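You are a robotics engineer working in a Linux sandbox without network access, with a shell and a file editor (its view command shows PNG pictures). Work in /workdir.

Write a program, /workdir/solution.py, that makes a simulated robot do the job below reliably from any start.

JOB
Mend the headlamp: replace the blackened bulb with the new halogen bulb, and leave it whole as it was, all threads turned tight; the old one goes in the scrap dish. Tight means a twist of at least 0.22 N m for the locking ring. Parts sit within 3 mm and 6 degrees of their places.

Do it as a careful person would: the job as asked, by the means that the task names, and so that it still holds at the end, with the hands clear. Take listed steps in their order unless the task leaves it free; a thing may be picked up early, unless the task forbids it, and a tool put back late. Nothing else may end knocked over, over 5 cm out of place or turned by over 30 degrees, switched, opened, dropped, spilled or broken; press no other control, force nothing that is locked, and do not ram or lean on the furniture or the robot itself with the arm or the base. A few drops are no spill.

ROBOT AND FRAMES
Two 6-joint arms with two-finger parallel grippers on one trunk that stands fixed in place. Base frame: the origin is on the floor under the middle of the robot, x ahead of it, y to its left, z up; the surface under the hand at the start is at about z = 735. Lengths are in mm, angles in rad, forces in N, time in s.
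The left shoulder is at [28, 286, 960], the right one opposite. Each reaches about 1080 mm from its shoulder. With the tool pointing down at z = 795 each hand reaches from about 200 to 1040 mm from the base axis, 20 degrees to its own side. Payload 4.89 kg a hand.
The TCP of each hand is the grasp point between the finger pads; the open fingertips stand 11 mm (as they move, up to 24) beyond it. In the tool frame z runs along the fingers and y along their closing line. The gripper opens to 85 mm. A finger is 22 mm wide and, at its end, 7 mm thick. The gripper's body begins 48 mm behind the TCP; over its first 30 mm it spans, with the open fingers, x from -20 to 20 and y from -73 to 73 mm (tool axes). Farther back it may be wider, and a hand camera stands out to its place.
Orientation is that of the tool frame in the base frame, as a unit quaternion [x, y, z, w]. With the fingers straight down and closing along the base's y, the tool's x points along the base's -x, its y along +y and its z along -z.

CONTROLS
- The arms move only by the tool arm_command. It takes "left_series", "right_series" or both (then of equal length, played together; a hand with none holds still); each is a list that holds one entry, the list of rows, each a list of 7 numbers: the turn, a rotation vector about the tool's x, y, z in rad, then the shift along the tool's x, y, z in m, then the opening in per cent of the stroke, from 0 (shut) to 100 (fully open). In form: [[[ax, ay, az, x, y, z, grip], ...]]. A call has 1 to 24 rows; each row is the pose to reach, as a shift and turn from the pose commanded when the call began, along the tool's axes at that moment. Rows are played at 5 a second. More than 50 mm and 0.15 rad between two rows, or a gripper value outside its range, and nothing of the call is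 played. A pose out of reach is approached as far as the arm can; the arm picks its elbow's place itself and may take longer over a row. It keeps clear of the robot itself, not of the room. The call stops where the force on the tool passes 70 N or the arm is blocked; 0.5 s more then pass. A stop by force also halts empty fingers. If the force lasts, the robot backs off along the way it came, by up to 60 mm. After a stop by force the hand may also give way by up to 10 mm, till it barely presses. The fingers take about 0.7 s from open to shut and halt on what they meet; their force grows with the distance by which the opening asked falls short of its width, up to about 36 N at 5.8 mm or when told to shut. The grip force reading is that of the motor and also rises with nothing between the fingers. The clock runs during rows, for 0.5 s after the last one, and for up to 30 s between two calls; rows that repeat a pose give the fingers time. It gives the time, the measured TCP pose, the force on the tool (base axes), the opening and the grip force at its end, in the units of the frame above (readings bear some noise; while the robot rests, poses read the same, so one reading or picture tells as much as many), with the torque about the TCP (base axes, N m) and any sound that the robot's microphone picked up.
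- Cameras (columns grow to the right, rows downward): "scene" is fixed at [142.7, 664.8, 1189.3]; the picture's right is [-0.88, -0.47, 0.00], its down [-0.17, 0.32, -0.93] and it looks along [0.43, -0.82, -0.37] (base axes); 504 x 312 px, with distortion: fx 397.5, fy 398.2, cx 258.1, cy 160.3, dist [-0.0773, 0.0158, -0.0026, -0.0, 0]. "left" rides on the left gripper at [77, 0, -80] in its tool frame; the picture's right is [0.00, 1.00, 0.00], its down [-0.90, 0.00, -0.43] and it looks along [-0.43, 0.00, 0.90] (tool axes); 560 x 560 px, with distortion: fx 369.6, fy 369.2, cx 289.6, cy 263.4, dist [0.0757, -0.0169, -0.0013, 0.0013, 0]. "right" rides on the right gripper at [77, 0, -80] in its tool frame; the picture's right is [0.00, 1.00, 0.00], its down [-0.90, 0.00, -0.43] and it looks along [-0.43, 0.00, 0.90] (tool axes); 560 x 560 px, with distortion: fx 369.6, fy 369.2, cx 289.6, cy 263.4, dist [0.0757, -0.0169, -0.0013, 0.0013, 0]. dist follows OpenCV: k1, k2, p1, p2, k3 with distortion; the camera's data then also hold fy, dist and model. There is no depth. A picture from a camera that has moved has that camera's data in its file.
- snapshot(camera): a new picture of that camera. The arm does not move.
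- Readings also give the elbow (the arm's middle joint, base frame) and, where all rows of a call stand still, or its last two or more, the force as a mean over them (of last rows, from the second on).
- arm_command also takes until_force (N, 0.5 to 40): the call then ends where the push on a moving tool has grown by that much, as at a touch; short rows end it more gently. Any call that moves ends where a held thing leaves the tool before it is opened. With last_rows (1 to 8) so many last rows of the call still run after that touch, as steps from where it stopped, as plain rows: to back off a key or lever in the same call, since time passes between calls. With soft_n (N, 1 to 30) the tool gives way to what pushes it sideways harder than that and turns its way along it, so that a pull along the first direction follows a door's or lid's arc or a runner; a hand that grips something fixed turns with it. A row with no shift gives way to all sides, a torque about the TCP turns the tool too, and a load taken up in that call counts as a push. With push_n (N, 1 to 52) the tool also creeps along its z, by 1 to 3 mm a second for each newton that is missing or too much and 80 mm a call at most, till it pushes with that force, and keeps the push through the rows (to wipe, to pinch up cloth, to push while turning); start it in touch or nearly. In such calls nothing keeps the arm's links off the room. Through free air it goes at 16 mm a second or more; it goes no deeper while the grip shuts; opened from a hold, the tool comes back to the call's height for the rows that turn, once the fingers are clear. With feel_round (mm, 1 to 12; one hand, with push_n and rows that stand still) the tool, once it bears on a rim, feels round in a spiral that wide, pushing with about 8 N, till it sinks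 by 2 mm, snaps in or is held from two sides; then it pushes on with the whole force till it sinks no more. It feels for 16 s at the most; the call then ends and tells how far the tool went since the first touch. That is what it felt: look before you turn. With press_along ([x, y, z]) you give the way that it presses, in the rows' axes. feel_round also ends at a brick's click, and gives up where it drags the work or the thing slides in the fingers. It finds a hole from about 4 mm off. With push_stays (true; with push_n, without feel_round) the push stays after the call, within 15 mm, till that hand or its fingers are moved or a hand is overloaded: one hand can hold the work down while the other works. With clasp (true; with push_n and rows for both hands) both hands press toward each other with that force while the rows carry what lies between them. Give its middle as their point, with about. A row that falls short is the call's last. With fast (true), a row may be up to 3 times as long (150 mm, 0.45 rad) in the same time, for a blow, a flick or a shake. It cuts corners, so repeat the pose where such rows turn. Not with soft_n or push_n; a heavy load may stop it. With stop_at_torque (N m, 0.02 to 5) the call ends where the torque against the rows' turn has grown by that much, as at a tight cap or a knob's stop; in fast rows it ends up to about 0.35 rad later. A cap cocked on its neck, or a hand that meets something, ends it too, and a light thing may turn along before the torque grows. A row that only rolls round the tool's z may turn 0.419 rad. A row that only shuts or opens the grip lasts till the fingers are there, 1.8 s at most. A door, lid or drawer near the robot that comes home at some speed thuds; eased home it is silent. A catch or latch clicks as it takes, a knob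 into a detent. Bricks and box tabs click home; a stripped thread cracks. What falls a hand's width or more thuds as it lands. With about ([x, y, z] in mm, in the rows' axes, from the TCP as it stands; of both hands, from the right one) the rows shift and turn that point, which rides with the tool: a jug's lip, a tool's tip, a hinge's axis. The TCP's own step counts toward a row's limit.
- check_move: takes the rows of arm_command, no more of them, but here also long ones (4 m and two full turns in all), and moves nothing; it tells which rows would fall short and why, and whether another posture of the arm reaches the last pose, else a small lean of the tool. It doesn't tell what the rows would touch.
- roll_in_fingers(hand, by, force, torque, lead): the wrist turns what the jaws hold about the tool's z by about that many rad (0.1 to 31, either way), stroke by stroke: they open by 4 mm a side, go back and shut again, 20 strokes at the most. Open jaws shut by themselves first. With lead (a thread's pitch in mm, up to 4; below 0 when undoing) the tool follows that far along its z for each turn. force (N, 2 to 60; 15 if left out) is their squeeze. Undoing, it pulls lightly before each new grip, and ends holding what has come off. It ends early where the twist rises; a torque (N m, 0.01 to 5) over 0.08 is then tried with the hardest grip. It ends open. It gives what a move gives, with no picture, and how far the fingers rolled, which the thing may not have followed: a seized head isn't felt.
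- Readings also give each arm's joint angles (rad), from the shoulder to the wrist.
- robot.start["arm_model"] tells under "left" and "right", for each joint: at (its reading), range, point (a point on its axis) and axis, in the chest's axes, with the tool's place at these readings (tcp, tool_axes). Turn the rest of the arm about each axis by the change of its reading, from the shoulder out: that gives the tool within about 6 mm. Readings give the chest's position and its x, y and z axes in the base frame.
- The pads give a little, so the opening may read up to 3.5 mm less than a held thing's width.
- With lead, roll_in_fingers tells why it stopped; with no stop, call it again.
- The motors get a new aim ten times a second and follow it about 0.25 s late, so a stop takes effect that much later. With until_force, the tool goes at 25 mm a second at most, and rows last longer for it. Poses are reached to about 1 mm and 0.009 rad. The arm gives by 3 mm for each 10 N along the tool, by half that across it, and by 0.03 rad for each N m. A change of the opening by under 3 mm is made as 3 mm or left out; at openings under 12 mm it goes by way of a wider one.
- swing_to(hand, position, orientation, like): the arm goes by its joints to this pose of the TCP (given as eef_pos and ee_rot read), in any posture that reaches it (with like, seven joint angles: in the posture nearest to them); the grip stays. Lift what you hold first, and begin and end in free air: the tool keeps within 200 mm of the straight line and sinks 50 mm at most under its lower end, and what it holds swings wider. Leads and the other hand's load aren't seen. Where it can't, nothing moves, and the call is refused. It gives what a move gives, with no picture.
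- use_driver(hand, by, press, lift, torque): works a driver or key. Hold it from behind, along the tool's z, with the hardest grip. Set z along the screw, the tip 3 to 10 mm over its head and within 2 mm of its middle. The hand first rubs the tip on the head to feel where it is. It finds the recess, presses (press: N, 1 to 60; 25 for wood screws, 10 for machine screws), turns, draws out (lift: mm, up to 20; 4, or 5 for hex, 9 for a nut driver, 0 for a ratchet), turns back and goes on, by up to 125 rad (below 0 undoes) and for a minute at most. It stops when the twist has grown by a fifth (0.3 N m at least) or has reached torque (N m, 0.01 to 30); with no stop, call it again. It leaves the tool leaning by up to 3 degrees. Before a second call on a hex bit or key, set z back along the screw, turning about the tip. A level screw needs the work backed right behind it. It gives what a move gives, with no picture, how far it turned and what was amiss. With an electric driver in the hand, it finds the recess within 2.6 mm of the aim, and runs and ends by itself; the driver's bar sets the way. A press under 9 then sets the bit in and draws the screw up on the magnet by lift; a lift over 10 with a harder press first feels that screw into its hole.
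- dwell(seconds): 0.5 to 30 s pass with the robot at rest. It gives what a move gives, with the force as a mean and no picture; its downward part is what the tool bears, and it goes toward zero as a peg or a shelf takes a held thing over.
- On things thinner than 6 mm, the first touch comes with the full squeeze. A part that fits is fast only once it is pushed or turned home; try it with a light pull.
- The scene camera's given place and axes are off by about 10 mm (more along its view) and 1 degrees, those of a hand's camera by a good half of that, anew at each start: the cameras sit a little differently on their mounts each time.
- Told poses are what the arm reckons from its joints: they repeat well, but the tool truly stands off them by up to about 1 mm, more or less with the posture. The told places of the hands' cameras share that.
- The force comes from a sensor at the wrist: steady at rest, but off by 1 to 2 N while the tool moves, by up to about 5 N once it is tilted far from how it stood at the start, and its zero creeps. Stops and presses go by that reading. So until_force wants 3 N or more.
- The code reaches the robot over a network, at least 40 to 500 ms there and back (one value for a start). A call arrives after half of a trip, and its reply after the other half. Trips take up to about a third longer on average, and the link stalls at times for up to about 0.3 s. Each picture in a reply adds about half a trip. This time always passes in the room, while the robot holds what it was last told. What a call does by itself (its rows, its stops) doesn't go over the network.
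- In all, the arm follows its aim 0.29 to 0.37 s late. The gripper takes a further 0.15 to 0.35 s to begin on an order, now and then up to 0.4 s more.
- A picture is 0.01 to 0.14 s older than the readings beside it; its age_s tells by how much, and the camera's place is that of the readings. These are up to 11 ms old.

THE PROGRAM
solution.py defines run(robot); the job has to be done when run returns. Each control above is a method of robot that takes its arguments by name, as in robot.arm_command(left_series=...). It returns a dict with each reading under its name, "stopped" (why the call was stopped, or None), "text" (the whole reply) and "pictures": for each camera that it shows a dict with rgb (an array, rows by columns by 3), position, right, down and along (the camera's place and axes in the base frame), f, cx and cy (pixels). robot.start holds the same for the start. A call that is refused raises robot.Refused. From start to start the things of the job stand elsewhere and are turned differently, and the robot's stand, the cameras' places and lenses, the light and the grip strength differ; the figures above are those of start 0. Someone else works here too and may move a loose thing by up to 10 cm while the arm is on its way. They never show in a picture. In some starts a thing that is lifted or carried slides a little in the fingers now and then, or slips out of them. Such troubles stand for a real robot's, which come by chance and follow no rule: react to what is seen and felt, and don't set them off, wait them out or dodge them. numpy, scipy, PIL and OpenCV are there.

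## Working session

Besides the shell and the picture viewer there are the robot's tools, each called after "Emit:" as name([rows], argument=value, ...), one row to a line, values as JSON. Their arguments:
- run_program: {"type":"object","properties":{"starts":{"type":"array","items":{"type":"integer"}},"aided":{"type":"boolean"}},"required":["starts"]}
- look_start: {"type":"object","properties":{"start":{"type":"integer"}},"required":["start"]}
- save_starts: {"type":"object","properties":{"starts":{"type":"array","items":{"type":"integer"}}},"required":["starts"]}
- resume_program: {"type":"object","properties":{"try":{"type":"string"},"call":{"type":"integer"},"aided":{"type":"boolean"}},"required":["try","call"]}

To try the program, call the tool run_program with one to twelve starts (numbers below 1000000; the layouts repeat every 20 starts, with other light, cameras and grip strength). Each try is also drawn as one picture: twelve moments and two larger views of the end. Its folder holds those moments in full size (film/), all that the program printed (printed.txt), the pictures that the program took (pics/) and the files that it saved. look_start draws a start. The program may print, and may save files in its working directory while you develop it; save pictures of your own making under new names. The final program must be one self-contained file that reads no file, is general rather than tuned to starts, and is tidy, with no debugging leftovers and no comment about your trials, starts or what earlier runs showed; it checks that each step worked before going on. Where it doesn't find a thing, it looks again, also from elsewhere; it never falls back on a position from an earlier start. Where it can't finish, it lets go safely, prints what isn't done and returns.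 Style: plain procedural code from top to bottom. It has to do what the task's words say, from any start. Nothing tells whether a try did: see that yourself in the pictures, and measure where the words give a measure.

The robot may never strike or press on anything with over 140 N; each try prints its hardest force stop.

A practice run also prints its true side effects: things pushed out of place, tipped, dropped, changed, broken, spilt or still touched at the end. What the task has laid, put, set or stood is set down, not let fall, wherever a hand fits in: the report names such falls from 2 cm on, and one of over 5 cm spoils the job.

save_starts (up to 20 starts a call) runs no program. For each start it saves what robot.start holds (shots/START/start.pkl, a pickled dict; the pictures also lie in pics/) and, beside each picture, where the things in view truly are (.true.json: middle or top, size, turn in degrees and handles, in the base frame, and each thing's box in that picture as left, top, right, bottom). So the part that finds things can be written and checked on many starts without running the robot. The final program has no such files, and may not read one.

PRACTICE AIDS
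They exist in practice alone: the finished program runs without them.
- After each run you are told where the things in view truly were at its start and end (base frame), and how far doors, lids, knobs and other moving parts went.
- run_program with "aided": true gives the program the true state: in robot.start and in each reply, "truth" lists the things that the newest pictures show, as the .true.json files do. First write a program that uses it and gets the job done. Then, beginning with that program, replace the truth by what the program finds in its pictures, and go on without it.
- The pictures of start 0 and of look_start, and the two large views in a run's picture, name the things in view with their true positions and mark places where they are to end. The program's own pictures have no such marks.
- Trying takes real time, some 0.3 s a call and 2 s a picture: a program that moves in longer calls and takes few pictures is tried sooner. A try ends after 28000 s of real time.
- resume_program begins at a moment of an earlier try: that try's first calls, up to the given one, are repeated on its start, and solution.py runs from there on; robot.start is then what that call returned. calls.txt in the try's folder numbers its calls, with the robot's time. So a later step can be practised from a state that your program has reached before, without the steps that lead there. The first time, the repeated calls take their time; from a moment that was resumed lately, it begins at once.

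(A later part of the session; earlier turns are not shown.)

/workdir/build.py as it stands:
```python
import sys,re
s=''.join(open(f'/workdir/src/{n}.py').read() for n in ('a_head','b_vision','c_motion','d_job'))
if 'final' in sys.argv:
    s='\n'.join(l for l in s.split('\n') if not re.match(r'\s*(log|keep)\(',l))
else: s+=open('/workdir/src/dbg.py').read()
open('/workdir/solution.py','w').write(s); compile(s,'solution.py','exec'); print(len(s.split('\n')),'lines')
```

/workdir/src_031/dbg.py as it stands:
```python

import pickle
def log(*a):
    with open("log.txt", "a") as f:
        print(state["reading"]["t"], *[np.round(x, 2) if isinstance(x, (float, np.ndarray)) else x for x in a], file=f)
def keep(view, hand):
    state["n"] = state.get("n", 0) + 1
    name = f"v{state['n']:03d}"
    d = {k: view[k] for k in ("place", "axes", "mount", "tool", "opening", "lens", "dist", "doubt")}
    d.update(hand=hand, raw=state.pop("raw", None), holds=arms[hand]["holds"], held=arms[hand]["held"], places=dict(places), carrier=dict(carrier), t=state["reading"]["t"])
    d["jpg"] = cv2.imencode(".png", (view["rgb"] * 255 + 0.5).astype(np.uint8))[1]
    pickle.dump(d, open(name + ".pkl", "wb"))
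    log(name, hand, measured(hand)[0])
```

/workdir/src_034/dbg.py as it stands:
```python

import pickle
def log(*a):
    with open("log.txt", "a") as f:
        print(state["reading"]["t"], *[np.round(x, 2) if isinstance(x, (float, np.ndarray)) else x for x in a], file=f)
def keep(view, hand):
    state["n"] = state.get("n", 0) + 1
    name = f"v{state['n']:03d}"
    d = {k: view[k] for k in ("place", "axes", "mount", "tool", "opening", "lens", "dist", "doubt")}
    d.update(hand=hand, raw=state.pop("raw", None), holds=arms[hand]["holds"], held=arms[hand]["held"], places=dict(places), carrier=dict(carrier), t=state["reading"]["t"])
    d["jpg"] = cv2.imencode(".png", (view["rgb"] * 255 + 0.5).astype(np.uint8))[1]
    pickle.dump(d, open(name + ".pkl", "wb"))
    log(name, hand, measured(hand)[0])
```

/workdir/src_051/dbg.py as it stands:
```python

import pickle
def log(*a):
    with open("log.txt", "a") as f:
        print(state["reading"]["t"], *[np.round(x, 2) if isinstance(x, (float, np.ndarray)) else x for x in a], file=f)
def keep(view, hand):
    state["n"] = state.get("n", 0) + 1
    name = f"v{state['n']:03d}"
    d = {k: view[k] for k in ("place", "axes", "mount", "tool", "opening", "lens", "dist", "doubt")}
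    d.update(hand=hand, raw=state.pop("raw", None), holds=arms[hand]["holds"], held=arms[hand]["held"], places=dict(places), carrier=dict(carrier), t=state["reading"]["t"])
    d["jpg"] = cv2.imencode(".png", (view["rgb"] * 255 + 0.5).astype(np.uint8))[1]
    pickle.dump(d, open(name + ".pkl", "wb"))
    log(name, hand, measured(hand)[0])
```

Emit:
run_program(starts=[500,501,502,503,504,505,506,507,508,509,510,511])

```text
start 500: the program ran to its end; ended at 480 s after 201 calls; force stops 0; side effects: none; picture: runs/052_start500/film.png
truly, at the start (base frame, mm): headlamp unit middle [515.0, -85.0, 777.0], turned -90.0 degrees; halogen bulb middle [521.0, -263.0, 785.0], turned -105.0 degrees; rubber dust cap middle [515.0, -85.0, 835.0], turned -90.0 degrees; scrap dish top [589.0, 203.0, 739.0], turned -88.0 degrees; bulb block middle [520.0, -264.0, 764.0], turned -105.0 degrees; scrap dish middle [589.0, 203.0, 748.0], turned -88.0 degrees
truly, at the end (base frame, mm): headlamp unit middle [515.0, -85.0, 777.0], turned -90.0 degrees; rubber dust cap middle [515.0, -85.0, 835.0], turned -89.0 degrees; blackened bulb middle [592.0, 184.0, 755.0], turned 23.0 degrees; scrap dish top [589.0, 203.0, 739.0], turned -88.0 degrees; bulb block middle [520.0, -264.0, 764.0], turned -105.0 degrees
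The headlamp is mended.

start 501: the program ran to its end; ended at 548 s after 202 calls; force stops 0; side effects: none; picture: runs/052_start501/film.png
truly, at the start (base frame, mm): headlamp unit middle [565.0, 15.0, 777.0], turned -90.0 degrees; halogen bulb middle [639.0, -236.0, 785.0], turned -87.0 degrees; rubber dust cap middle [565.0, 15.0, 835.0], turned -90.0 degrees; scrap dish top [665.0, 292.0, 739.0], turned -71.0 degrees; scrap dish middle [665.0, 292.0, 748.0], turned -71.0 degrees; bulb block middle [639.0, -237.0, 764.0], turned -87.0 degrees
truly, at the end (base frame, mm): headlamp unit middle [565.0, 15.0, 777.0], turned -90.0 degrees; locking ring middle [565.0, 15.0, 823.0], turned -97.0 degrees; rubber dust cap middle [565.0, 15.0, 835.0], turned -90.0 degrees; blackened bulb middle [658.0, 271.0, 755.0], turned -6.0 degrees; scrap dish top [665.0, 292.0, 739.0], turned -71.0 degrees
The headlamp is mended.

start 502: the program ran to its end; ended at 594 s after 202 calls; force stops 0; side effects: none; picture: runs/052_start502/film.png
truly, at the start (base frame, mm): headlamp unit middle [515.0, 15.0, 777.0], turned -90.0 degrees; halogen bulb middle [545.0, -187.0, 785.0], turned -72.0 degrees; rubber dust cap middle [515.0, 15.0, 835.0], turned -90.0 degrees; scrap dish top [582.0, 280.0, 739.0], turned -90.0 degrees; scrap dish middle [582.0, 280.0, 748.0], turned -90.0 degrees; teal work t-shirt middle [803.0, 446.0, 778.0], its own corners (two of the hem, then the upper outer ends) [[679.0, 446.0, 744.0], [827.0, 459.0, 742.0], [713.0, 332.0, 737.0], [722.0, 507.0, 736.0]], the middle of its top edge [941.0, 415.0, 742.0], 14% lying open; bulb block middle [544.0, -188.0, 764.0], turned -72.0 degrees
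truly, at the end (base frame, mm): headlamp unit middle [515.0, 15.0, 777.0], turned -90.0 degrees; pressure collar middle [515.0, 16.0, 826.0], turned -90.0 degrees; rubber dust cap middle [515.0, 15.0, 835.0], turned -90.0 degrees; blackened bulb middle [587.0, 263.0, 755.0], turned 22.0 degrees; scrap dish top [582.0, 280.0, 739.0], turned -90.0 degrees; scrap dish middle [582.0, 280.0, 748.0], turned -90.0 degrees
The headlamp is mended.

start 503: the program ran to its end; ended at 495 s after 201 calls; force stops 0; side effects: none; picture: runs/052_start503/film.png
truly, at the start (base frame, mm): headlamp unit middle [415.0, -85.0, 777.0], turned -90.0 degrees; halogen bulb middle [414.0, -277.0, 785.0], turned -126.0 degrees; rubber dust cap middle [415.0, -85.0, 835.0], turned -90.0 degrees; scrap dish top [529.0, 183.0, 739.0], turned -77.0 degrees; scrap dish middle [529.0, 183.0, 748.0], turned -77.0 degrees; bulb block middle [413.0, -277.0, 764.0], turned -126.0 degrees; teal work t-shirt middle [704.0, 346.0, 778.0], its own corners (two of the hem, then the upper outer ends) [[579.0, 345.0, 744.0], [727.0, 359.0, 742.0], [613.0, 232.0, 737.0], [622.0, 407.0, 736.0]], the middle of its top edge [841.0, 315.0, 742.0], 14% lying open; headlamp leaflet middle [717.0, -164.0, 868.0], turned -94.0 degrees
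truly, at the end (base frame, mm): headlamp unit middle [415.0, -85.0, 777.0], turned -90.0 degrees; pressure collar middle [414.0, -85.0, 826.0], turned -91.0 degrees; rubber dust cap middle [415.0, -85.0, 835.0], turned -90.0 degrees; blackened bulb middle [526.0, 160.0, 755.0], turned 9.0 degrees; scrap dish top [529.0, 183.0, 739.0], turned -77.0 degrees; bulb block middle [413.0, -277.0, 764.0], turned -126.0 degrees
The headlamp is mended.

start 504: the program ran to its end; ended at 503 s after 202 calls; force stops 0; side effects: none; picture: runs/052_start504/film.png
truly, at the start (base frame, mm): 
truly, at the end (base frame, mm): headlamp unit middle [415.0, 15.0, 777.0], turned -90.0 degrees; pressure collar middle [415.0, 15.0, 826.0], turned -90.0 degrees; rubber dust cap middle [415.0, 15.0, 835.0], turned -90.0 degrees; blackened bulb middle [531.0, 279.0, 756.0], turned 36.0 degrees; scrap dish top [514.0, 291.0, 739.0], turned -92.0 degrees; scrap dish middle [514.0, 291.0, 748.0], turned -92.0 degrees; bulb block middle [457.0, -232.0, 764.0], turned -64.0 degrees; teal work t-shirt middle [704.0, 446.0, 778.0], its own corners (two of the hem, then the upper outer ends) [[579.0, 445.0, 744.0], [727.0, 459.0, 742.0], [613.0, 332.0, 737.0], [622.0, 507.0, 736.0]], the middle of its top edge [841.0, 415.0, 742.0], 14% lying open
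The headlamp is mended.

start 505: the program ran to its end; ended at 497 s after 202 calls; force stops 0; side effects: none; picture: runs/052_start505/film.png
truly, at the start (base frame, mm): headlamp unit middle [515.0, -35.0, 777.0], turned -90.0 degrees; halogen bulb middle [514.0, -275.0, 785.0], turned -97.0 degrees; rubber dust cap middle [515.0, -35.0, 835.0], turned -90.0 degrees; scrap dish top [588.0, 247.0, 739.0], turned -87.0 degrees; bulb block middle [513.0, -276.0, 764.0], turned -97.0 degrees; scrap dish middle [588.0, 247.0, 748.0], turned -87.0 degrees; headlamp leaflet middle [806.0, -58.0, 868.0], turned -95.0 degrees
truly, at the end (base frame, mm): headlamp unit middle [515.0, -35.0, 777.0], turned -90.0 degrees; locking ring middle [515.0, -35.0, 823.0], turned -86.0 degrees; rubber dust cap middle [515.0, -35.0, 835.0], turned -90.0 degrees; blackened bulb middle [587.0, 232.0, 754.0], turned 14.0 degrees; scrap dish top [588.0, 247.0, 739.0], turned -87.0 degrees; bulb block middle [513.0, -276.0, 764.0], turned -97.0 degrees
The headlamp is mended.

start 506: the program ran to its end; ended at 477 s after 201 calls; force stops 0; side effects: none; picture: runs/052_start506/film.png
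truly, at the start (base frame, mm): 
truly, at the end (base frame, mm): headlamp unit middle [515.0, -85.0, 777.0], turned -90.0 degrees; locking ring middle [515.0, -85.0, 823.0], turned -97.0 degrees; rubber dust cap middle [515.0, -85.0, 835.0], turned -90.0 degrees; blackened bulb middle [614.0, 168.0, 755.0], turned 19.0 degrees; scrap dish top [613.0, 186.0, 739.0], turned -96.0 degrees; bulb block middle [569.0, -310.0, 764.0], turned -71.0 degrees
The headlamp is mended.

start 507: the program ran to its end; ended at 508 s after 203 calls; force stops 0; side effects: none; picture: runs/052_start507/film.png
truly, at the start (base frame, mm): headlamp unit middle [515.0, 15.0, 777.0], turned -90.0 degrees; halogen bulb middle [527.0, -168.0, 785.0], turned -62.0 degrees; rubber dust cap middle [515.0, 15.0, 835.0], turned -90.0 degrees; scrap dish top [614.0, 299.0, 739.0], turned -84.0 degrees; headlamp leaflet middle [786.0, -99.0, 868.0], turned -83.0 degrees; bulb block middle [527.0, -169.0, 764.0], turned -62.0 degrees; scrap dish middle [614.0, 299.0, 748.0], turned -84.0 degrees
truly, at the end (base frame, mm): headlamp unit middle [515.0, 15.0, 777.0], turned -90.0 degrees; rubber dust cap middle [515.0, 15.0, 835.0], turned -90.0 degrees; blackened bulb middle [608.0, 275.0, 755.0], turned -7.0 degrees; scrap dish top [614.0, 299.0, 739.0], turned -84.0 degrees; scrap dish middle [614.0, 299.0, 748.0], turned -84.0 degrees
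The headlamp is mended.

start 508: the program ran to its end; ended at 508 s after 202 calls; force stops 0; side effects: none; picture: runs/052_start508/film.png
truly, at the start (base frame, mm): headlamp unit middle [415.0, -85.0, 777.0], turned -90.0 degrees; halogen bulb middle [448.0, -277.0, 785.0], turned -103.0 degrees; rubber dust cap middle [415.0, -85.0, 835.0], turned -90.0 degrees; scrap dish top [486.0, 186.0, 739.0], turned -84.0 degrees; headlamp leaflet middle [668.0, -43.0, 868.0], turned -92.0 degrees; bulb block middle [448.0, -278.0, 764.0], turned -103.0 degrees; scrap dish middle [486.0, 186.0, 748.0], turned -84.0 degrees
truly, at the end (base frame, mm): headlamp unit middle [415.0, -85.0, 777.0], turned -90.0 degrees; rubber dust cap middle [415.0, -85.0, 835.0], turned -90.0 degrees; blackened bulb middle [490.0, 166.0, 755.0], turned 23.0 degrees; scrap dish top [486.0, 186.0, 739.0], turned -84.0 degrees; bulb block middle [448.0, -278.0, 764.0], turned -103.0 degrees
The headlamp is mended.

start 509: the program ran to its end; ended at 576 s after 201 calls; force stops 0; side effects: none; picture: runs/052_start509/film.png
truly, at the start (base frame, mm): headlamp unit middle [465.0, 15.0, 777.0], turned -90.0 degrees; halogen bulb middle [501.0, -250.0, 785.0], turned -59.0 degrees; rubber dust cap middle [465.0, 15.0, 835.0], turned -90.0 degrees; scrap dish top [550.0, 281.0, 739.0], turned -88.0 degrees; scrap dish middle [550.0, 281.0, 748.0], turned -88.0 degrees; teal work t-shirt middle [754.0, 446.0, 778.0], its own corners (two of the hem, then the upper outer ends) [[629.0, 445.0, 744.0], [777.0, 459.0, 742.0], [663.0, 332.0, 737.0], [672.0, 507.0, 736.0]], the middle of its top edge [891.0, 415.0, 742.0], 14%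 lying open; bulb block middle [501.0, -251.0, 764.0], turned -59.0 degrees; headlamp leaflet middle [768.0, 19.0, 868.0], turned -77.0 degrees
truly, at the end (base frame, mm): headlamp unit middle [465.0, 15.0, 777.0], turned -90.0 degrees; locking ring middle [465.0, 15.0, 823.0], turned -96.0 degrees; rubber dust cap middle [465.0, 15.0, 835.0], turned -90.0 degrees; blackened bulb middle [550.0, 263.0, 754.0], turned 12.0 degrees; scrap dish top [550.0, 281.0, 739.0], turned -88.0 degrees; bulb block middle [501.0, -251.0, 764.0], turned -59.0 degrees; scrap dish middle [550.0, 281.0, 748.0], turned -88.0 degrees
The headlamp is mended.

start 510: the program ran to its end; ended at 574 s after 202 calls; force stops 0; side effects: none; picture: runs/052_start510/film.png
truly, at the start (base frame, mm): headlamp unit middle [515.0, 15.0, 777.0], turned -90.0 degrees; halogen bulb middle [588.0, -173.0, 785.0], turned -59.0 degrees; rubber dust cap middle [515.0, 15.0, 835.0], turned -90.0 degrees; scrap dish top [591.0, 306.0, 739.0], turned -96.0 degrees; teal work t-shirt middle [804.0, 446.0, 778.0], its own corners (two of the hem, then the upper outer ends) [[679.0, 445.0, 744.0], [827.0, 459.0, 742.0], [713.0, 332.0, 737.0], [722.0, 507.0, 736.0]], the middle of its top edge [941.0, 415.0, 742.0], 14% lying open; scrap dish middle [591.0, 306.0, 748.0], turned -96.0 degrees; bulb block middle [588.0, -174.0, 764.0], turned -59.0 degrees; headlamp leaflet middle [819.0, 69.0, 868.0], turned -95.0 degrees
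truly, at the end (base frame, mm): headlamp unit middle [515.0, 15.0, 777.0], turned -90.0 degrees; pressure collar middle [515.0, 15.0, 826.0], turned -91.0 degrees; rubber dust cap middle [515.0, 15.0, 835.0], turned -90.0 degrees; blackened bulb middle [588.0, 286.0, 755.0], turned 10.0 degrees; scrap dish top [591.0, 306.0, 739.0], turned -96.0 degrees; scrap dish middle [591.0, 306.0, 748.0], turned -96.0 degrees
The headlamp is mended.

start 511: the program ran to its end; ended at 521 s after 201 calls; force stops 0; side effects: none; picture: runs/052_start511/film.png
truly, at the start (base frame, mm): headlamp unit middle [415.0, -35.0, 777.0], turned -90.0 degrees; halogen bulb middle [414.0, -226.0, 785.0], turned -110.0 degrees; rubber dust cap middle [415.0, -35.0, 835.0], turned -90.0 degrees; scrap dish top [495.0, 233.0, 739.0], turned -97.0 degrees; teal work t-shirt middle [703.0, 396.0, 778.0], its own corners (two of the hem, then the upper outer ends) [[579.0, 396.0, 744.0], [727.0, 409.0, 742.0], [613.0, 282.0, 737.0], [622.0, 457.0, 736.0]], the middle of its top edge [841.0, 365.0, 742.0], 14% lying open; bulb block middle [413.0, -226.0, 764.0], turned -110.0 degrees; scrap dish middle [495.0, 233.0, 748.0], turned -97.0 degrees; headlamp leaflet middle [703.0, -79.0, 868.0], turned -94.0 degrees
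truly, at the end (base frame, mm): headlamp unit middle [415.0, -35.0, 777.0], turned -90.0 degrees; rubber dust cap middle [415.0, -35.0, 835.0], turned -91.0 degrees; blackened bulb middle [499.0, 221.0, 755.0], turned 24.0 degrees; scrap dish top [495.0, 233.0, 739.0], turned -97.0 degrees; bulb block middle [413.0, -226.0, 764.0], turned -110.0 degrees; scrap dish middle [495.0, 233.0, 748.0], turned -97.0 degrees; teal work t-shirt middle [703.0, 396.0, 778.0], its own corners (two of the hem, then the upper outer ends) [[579.0, 396.0, 744.0], [727.0, 409.0, 742.0], [613.0, 282.0, 737.0], [622.0, 457.0, 736.0]], the middle of its top edge [841.0, 365.0, 742.0], 14% lying open
The headlamp is mended.
```

```bash
cd /workdir && python3 tmp/sum.py 'runs/052_*' 2>&1 | tail -40; ls runs | tail -15
```

```text
052_start500 pop R-14.0 R-4.7:it has come of R15.7:the twist at t touch cap 1.5 P18 P30s | low: i:ring=0.58 i:bulb=0.62
052_start501 MOVED 71.4 headlamp [561.57, 11.57]->[565.93, 14.65] pop R-14.0 R-4.9:it has come of touch ring 1.4 touch bulb -1.35 R14.7 R1.1:the twist at t touch cap 1.4 P18s | low: 
052_start502 MOVED 81.2 headlamp [517.68, 18.99]->[514.84, 14.87] pop R-14.0 R-4.9:it has come of R15.8:the twist at t P18 P30s | low: i:ring=0.61
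052_start503 MOVED 60.9 headlamp [418.37, -83.79]->[414.84, -84.85] pop R-14.0 R-4.9:it has come of R15.7:the twist at t P18s | low: i:ring=0.61 i:bulb=0.64
052_start504 MOVED 67.3 headlamp [414.63, 7.77]->[415.24, 14.83] pop R-14.0 R-1.9:it has come of R15.7:the twist at t touch cap 1.3 P18 P30s | low: i:ring=0.6 i:bulb=0.56
052_start505 MOVED 60.3 headlamp [507.88, -39.17]->[515.05, -35.08] pop R-14.0 R-4.9:it has come of touch ring 1.5 R14.7 R1.1:the twist at t P18s | low: i:ring=0.62
052_start506 MOVED 60.7 headlamp [503.01, -81.96]->[515.03, -84.84] pop R-14.0 R-4.7:it has come of touch bulb 1.83 R15.7:the twist at t touch cap 1.5 P18 P30s | low: i:bulb=0.65
052_start507 MOVED 65.5 headlamp [517.57, 7.7]->[515.43, 14.52] pop R-14.0 R-4.9:it has come of touch bulb 1.66 FELT new bulb [516.3  12.4 842.3] R15.9:the twist at t touch cap 1.4 P18s | low: i:cap=0.64 i:ring=0.51 i:collar=0.57 i:bulb=0.51
052_start508 pop R-14.0 R-4.9:it has come of HAND 221.4 locking ring q0.69 [-0.1, -0.15, 18.65] 2.57 touch ring 2.26 R15.9:the twist at t touch cap 1.4 P18 P30s | low: i:ring=0.59 i:bulb=0.57
052_start509 MOVED 78.6 headlamp [469.0, 12.49]->[464.47, 14.91] pop R-14.0 R-4.9:it has come of touch bulb -1.35 R15.8:the twist at t touch cap 1.3 P18s | low: i:ring=0.67 i:bulb=0.66
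052_start510 MOVED 80.4 headlamp [513.61, 18.06]->[515.31, 14.91] pop R-14.0 R-4.9:it has come of HAND 245.8 locking ring q0.73 [-0.81, 0.39, 16.97] 2.38 touch ring 1.31 R15.8:the twist at t P18 P30s | low: i:cap=0.66 i:bulb=0.65
052_start511 MOVED 67.8 headlamp [410.83, -42.39]->[414.72, -35.16] pop R-14.0 R-4.9:it has come of touch bulb -1.37 R15.8:the twist at t P18s | low: i:ring=0.65 i:bulb=0.6
051_start13
051_start2
051_start6
052_start500
052_start501
052_start502
052_start503
052_start504
052_start505
052_start506
052_start507
052_start508
052_start509
052_start510
052_start511
```

```bash
cd /workdir && python3 build.py final && wc -l solution.py && python3 tmp/lint.py; sed -n 1,200p solution.py
```

```text
1247 lines
1246 solution.py
unused top: ['run']
dups []
long []
['log(']
"""Replace the blackened bulb of a headlamp with the new halogen bulb.

The right hand takes off the dust cap, the locking ring and the pressure collar, the left hand lays
the old bulb in the scrap dish, and the right hand fits the new bulb and puts the parts back.
Things are found by their colour and measured by fitting their outlines to the hand cameras' pictures.
A step that goes wrong is tried again; a part that has slipped out is looked for and picked up.
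Lengths are in mm. A pose is a pair (position, rotation matrix) in the base frame.
"""
import cv2
import numpy as np
from scipy.spatial.transform import Rotation

TABLE = 735.0
EYE = np.eye(3)
UP = np.array([0.0, 0.0, 1.0])
DOWN = np.diag([-1.0, 1.0, -1.0])
SIDE = {"left": 1, "right": -1}
SEEN, SURE = 0.57, 0.7
LEANING = 0.55
MOUNT_SLACK = [6, 6, 8, 0.012, 0.012, 0.012]
CELL = 4.0
GRID = np.stack(np.meshgrid(np.arange(140, 960, CELL), np.arange(-760, 760, CELL), [TABLE], indexing="ij"), -1)[:, :, 0]


# ---------------------------------------------------------------- geometry

def turn(vector):
    return Rotation.from_rotvec(vector).as_matrix()


def yaw(angle):
    return turn([0, 0, angle])


def pitch(angle):
    return turn([0, angle, 0])


def unit(v):
    return v / np.maximum(np.linalg.norm(v, axis=-1, keepdims=True), 1e-9)


def wrap(angle, period=2 * np.pi):
    return (angle + period / 2) % period - period / 2


def heading(v):
    return np.arctan2(v[1], v[0])


def apart(a, b):
    """Level distance between two points."""
    return np.hypot(a[0] - b[0], a[1] - b[1])


def lean(rot):
    """Angle between a thing's axis and the vertical."""
    return np.arccos(np.clip(rot[2, 2], -1, 1))


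def align(a, b):
    """The smallest rotation that takes direction a to direction b."""
    axis = np.cross(a, b)
    if np.linalg.norm(axis) < 1e-6:
        return EYE if a @ b > 0 else pitch(np.pi)
    return turn(unit(axis) * np.arctan2(np.linalg.norm(axis), a @ b))


def fingertip(gap):
    """How far the fingertips stand beyond the TCP at a given opening."""
    return np.sqrt(57.05 ** 2 - (gap / 2 - 5) ** 2) - 32.0


def rectangle(half_x, half_y, z):
    corners = [(-half_x, -half_y, z), (half_x, -half_y, z), (half_x, half_y, z), (-half_x, half_y, z)]
    return [(corners[i], corners[i - 1]) for i in range(4)]


def blade(a, b):
    return [((*a, 66), (*a, 79.2)), ((*b, 66), (*b, 79.2)), ((*a, 80.2), (*b, 80.2))]


def stack(*parts):
    """One shape made of several, each given with the height of its foot."""
    whole = dict(rims=[], lines=[], tubes=[], hidden=[], boxes=[])
    for shape, dz in parts:
        whole["rims"] += [(r, z + dz) for r, z in shape.get("rims", [])]
        whole["lines"] += [[(x, y, z + dz) for x, y, z in line] for line in shape.get("lines", [])]
        for key in ("tubes", "hidden", "boxes"):
            whole[key] += [(*solid[:-2], solid[-2] + dz, solid[-1] + dz) for solid in shape.get(key, [])]
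    return whole


def hull(thing, pose):
    """Points all round a part."""
    a = np.linspace(0, 2 * np.pi, 24, endpoint=False)
    points = [np.stack([r * np.cos(a), r * np.sin(a), z + 0 * a], 1) for r, z in thing["profile"]]
    return np.concatenate(points) @ pose[1].T + pose[0]


# ---------------------------------------------------------------- the things of the job
# A shape stands on z = 0. Its edges are rims (radius, z), lines and the flanks of its tubes; tubes and
# hidden tubes (bore, radius, z0, z1) and boxes (x, y, half x, half y, z0, z1) hide what lies behind them.

UNIT = dict(lines=rectangle(85, 85, 19.3), boxes=[(0, 0, 85, 85, 0, 19.3)],
            rims=[(78.3, 21.5), (78.3, 26.8), (31.8, 71), (26.8, 83.5), (24, 83.5)],
            hidden=[(0, 78.3, 21.5, 26.8), (0, 76, 24, 34), (0, 70, 30, 43), (0, 60, 40, 53), (0, 48, 50, 61),
                    (0, 36, 58, 67), (13, 31.8, 66, 71), (13, 25, 60, 76), (24, 26.8, 71, 83.5)])
CAP = dict(rims=[(35.6, 1), (35.45, 28.4), (26.65, 48.2), (9.95, 66.9)],
           tubes=[(0, 35.6, 1, 28.4), (0, 26.9, 28.4, 48.2)], hidden=[(0, 8.3, 46, 66.6)])
RING = dict(rims=[(30.85, -0.5), (26.8, -0.5), (30.6, 17), (22, 32.7), (16.6, 32.6), (16.85, 13.9)],
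            tubes=[(26.8, 30.85, -0.5, 17), (16.6, 22, 17, 32.6)], hidden=[(17, 30, 13.9, 17.5)])
COLLAR = dict(rims=[(22.7, -0.5), (23.1, 3.4), (16.25, 18.6), (13.3, 18.7), (13.3, 0.8)],
              tubes=[(13.3, 23.1, -0.5, 3.4), (13.3, 16.25, 3.4, 18.6)])
BULB = dict(rims=[(7.3, 9.6), (21.9, 54.2), (11.95, 53.7), (11.9, 65.5)],
            tubes=[(0, 7.3, 9.6, 38), (0, 11.9, 53.7, 64)],
            hidden=[(0, 12, 38, 50), (0, 19, 46, 53), (0, 21.9, 52.5, 54.2), (0, 11.9, 60, 65.5)],
            boxes=[(8.4, 0, 0.8, 3.9, 65.5, 80.2), (-8.4, 0, 0.8, 3.9, 65.5, 80.2), (0, 8.6, 3.9, 0.8, 65.5, 80.2)])
BLADES = blade((8.4, -3.9), (8.4, 3.9)) + blade((-8.4, -3.9), (-8.4, 3.9)) + blade((-3.9, 8.6), (3.9, 8.6))
KEYED_BULB = dict(BULB, lines=BLADES)
BLOCK = dict(lines=rectangle(40, 40, 3.6) + rectangle(27.05, 27.05, 57.5),
             boxes=[(0, 0, 40, 40, 0, 3.6), (0, 0, 27.05, 27.05, 0, 57.5)])
DISH = dict(lines=rectangle(55, 65, 24.5) + rectangle(49, 59, 4),
            boxes=[(x, y, 3 if x else 55, 3 if y else 65, 0, 24) for x, y in ((52, 0), (-52, 0), (0, 62), (0, -62))])
BULB_IN_BLOCK = 9.7

# patch: its colour, the height of that and its inner and outer radius. period: the turn after which it looks the same.
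# seat: height of the foot on the headlamp. hold: height of the TCP over the foot. width: between the pads.
# waist: where along its axis a lying part is gripped, and its width there. profile: the corners (radius, z) of its form.
A_BULB = dict(shape=BULB, patch=("busy", 18, 0, 24), radius=45, height=80.2, seat=28, hold=80, width=23.4, waist=(70, 23.4),
              profile=[(1, 0), (7.3, 7), (22.5, 52), (22.5, 55), (11.9, 65.5), (9.5, 80.2)])
THINGS = {
    "headlamp": dict(shape=UNIT, patch=("wood", 20, 80, 105), period=np.pi / 2, radius=115, height=84),
    "bulb block": dict(shape=BLOCK, patch=("wood", 25, 0, 42), period=np.pi / 2, radius=57, height=90),
    "scrap dish": dict(shape=DISH, patch=("red", 15, 25, 62), period=np.pi, radius=85, height=26),
    "dust cap": dict(shape=CAP, patch=("black", 25, 0, 34), radius=35.5, height=66.6, seat=66, hold=75, width=19.5,
                     waist=(14, 71), profile=[(35.5, 0), (35.5, 27.8), (26.2, 48.2), (9.9, 66.6)]),
    "locking ring": dict(shape=RING, patch=("blue", 16, 15, 31), radius=31, height=32.6, seat=72, hold=42, width=44.8,
                         waist=(8, 61.5), profile=[(30.75, 0), (30.75, 16.4), (22.4, 32.6)]),
    "pressure collar": dict(shape=COLLAR, patch=("brass", 6, 10, 23), radius=23, height=18.7, seat=82, hold=29, width=32.3,
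                            waist=(2, 46), profile=[(23.1, 0), (23.1, 3.4), (16.25, 18.7)]),
    "old bulb": A_BULB,
    "new bulb": A_BULB,
}
PARTS = [name for name in THINGS if "seat" in THINGS[name]]


# ---------------------------------------------------------------- seeing

def make_view(picture, mount, tool, gap):
    """A picture with its camera; mount is the camera's offset (shift, turn) from its told place.

    Till the mount has been measured, heights in the picture are in doubt.
    """
    u, _, vt = np.linalg.svd(np.array([picture["right"], picture["down"], picture["along"]], float).T)
    rgb = cv2.GaussianBlur(picture["rgb"].astype(np.float32) / 255, (0, 0), 0.8)
    return dict(place=np.array(picture["position"], float), axes=u @ vt, mount=mount, tool=tool, opening=gap,
                lens=(picture["f"], picture["fy"], picture["cx"], picture["cy"]), dist=np.array(picture["dist"], float),
                doubt=0 if mount.any() else 15, others=[], rgb=rgb, image=np.sqrt(rgb), covered=np.zeros(rgb.shape[:2], np.uint8))


def camera(view, change=0.0):
    mount = view["mount"] + change
    return view["place"] + view["axes"] @ mount[:3], view["axes"] @ turn(mount[3:])


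def project(view, points, change=0.0):
    place, axes = camera(view, change)
    q = (points - place) @ axes
    depth = np.maximum(q[..., 2], 1.0)
    x, y = np.clip(q[..., 0] / depth, -1.2, 1.2), np.clip(q[..., 1] / depth, -1.2, 1.2)
    r = x * x + y * y
    k1, k2, p1, p2, k3 = view["dist"]
    fx, fy, cx, cy = view["lens"]
    return np.stack([fx * (x * k + 2 * p1 * x * y + p2 * (r + 2 * x * x)) + cx,
                     fy * (y * k + p1 * (r + 2 * y * y) + 2 * p2 * x * y) + cy], -1)


def sample(image, uv):
    grid = uv.reshape(-1, uv.shape[-2], 2).astype(np.float32)
    return cv2.remap(image, grid, None, cv2.INTER_LINEAR, borderMode=cv2.BORDER_REPLICATE).reshape(*uv.shape[:-1], -1)


def in_sight(view, points):
    """Which points lie in the picture, hidden neither by the fingers nor by what they hold."""
    tcp, axes = view["tool"]
    eye, p = (camera(view)[0] - tcp) @ axes, (points - tcp) @ axes
    half, tip = view["opening"] / 2, fingertip(view["opening"])
    uv = project(view, points)
    size = np.array(view["covered"].shape[::-1])
    seen = ((uv > 3) & (uv < size - 4)).all(-1)
    u, v = np.moveaxis(np.clip(uv, 0, size - 1).astype(int), -1, 0)
    seen &= view["covered"][v, u] == 0
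    for x in (13.0, 6.0, 0.0, -6.0, -13.0):
        s = (x - eye[0]) / np.minimum(p[..., 0] - eye[0], -1e-6)
        y, z = abs(eye[1] + s * (p[..., 1] - eye[1])), eye[2] + s * (p[..., 2] - eye[2])
        back = half + 10 + 0.6 * np.clip(tip - 8 - z, 0, 70)
        seen &= ~((s < 1.03) & (z < tip + 2) & (y < back) & ((y > half - 1.5) | (z < tip - 52)))
    return seen
```

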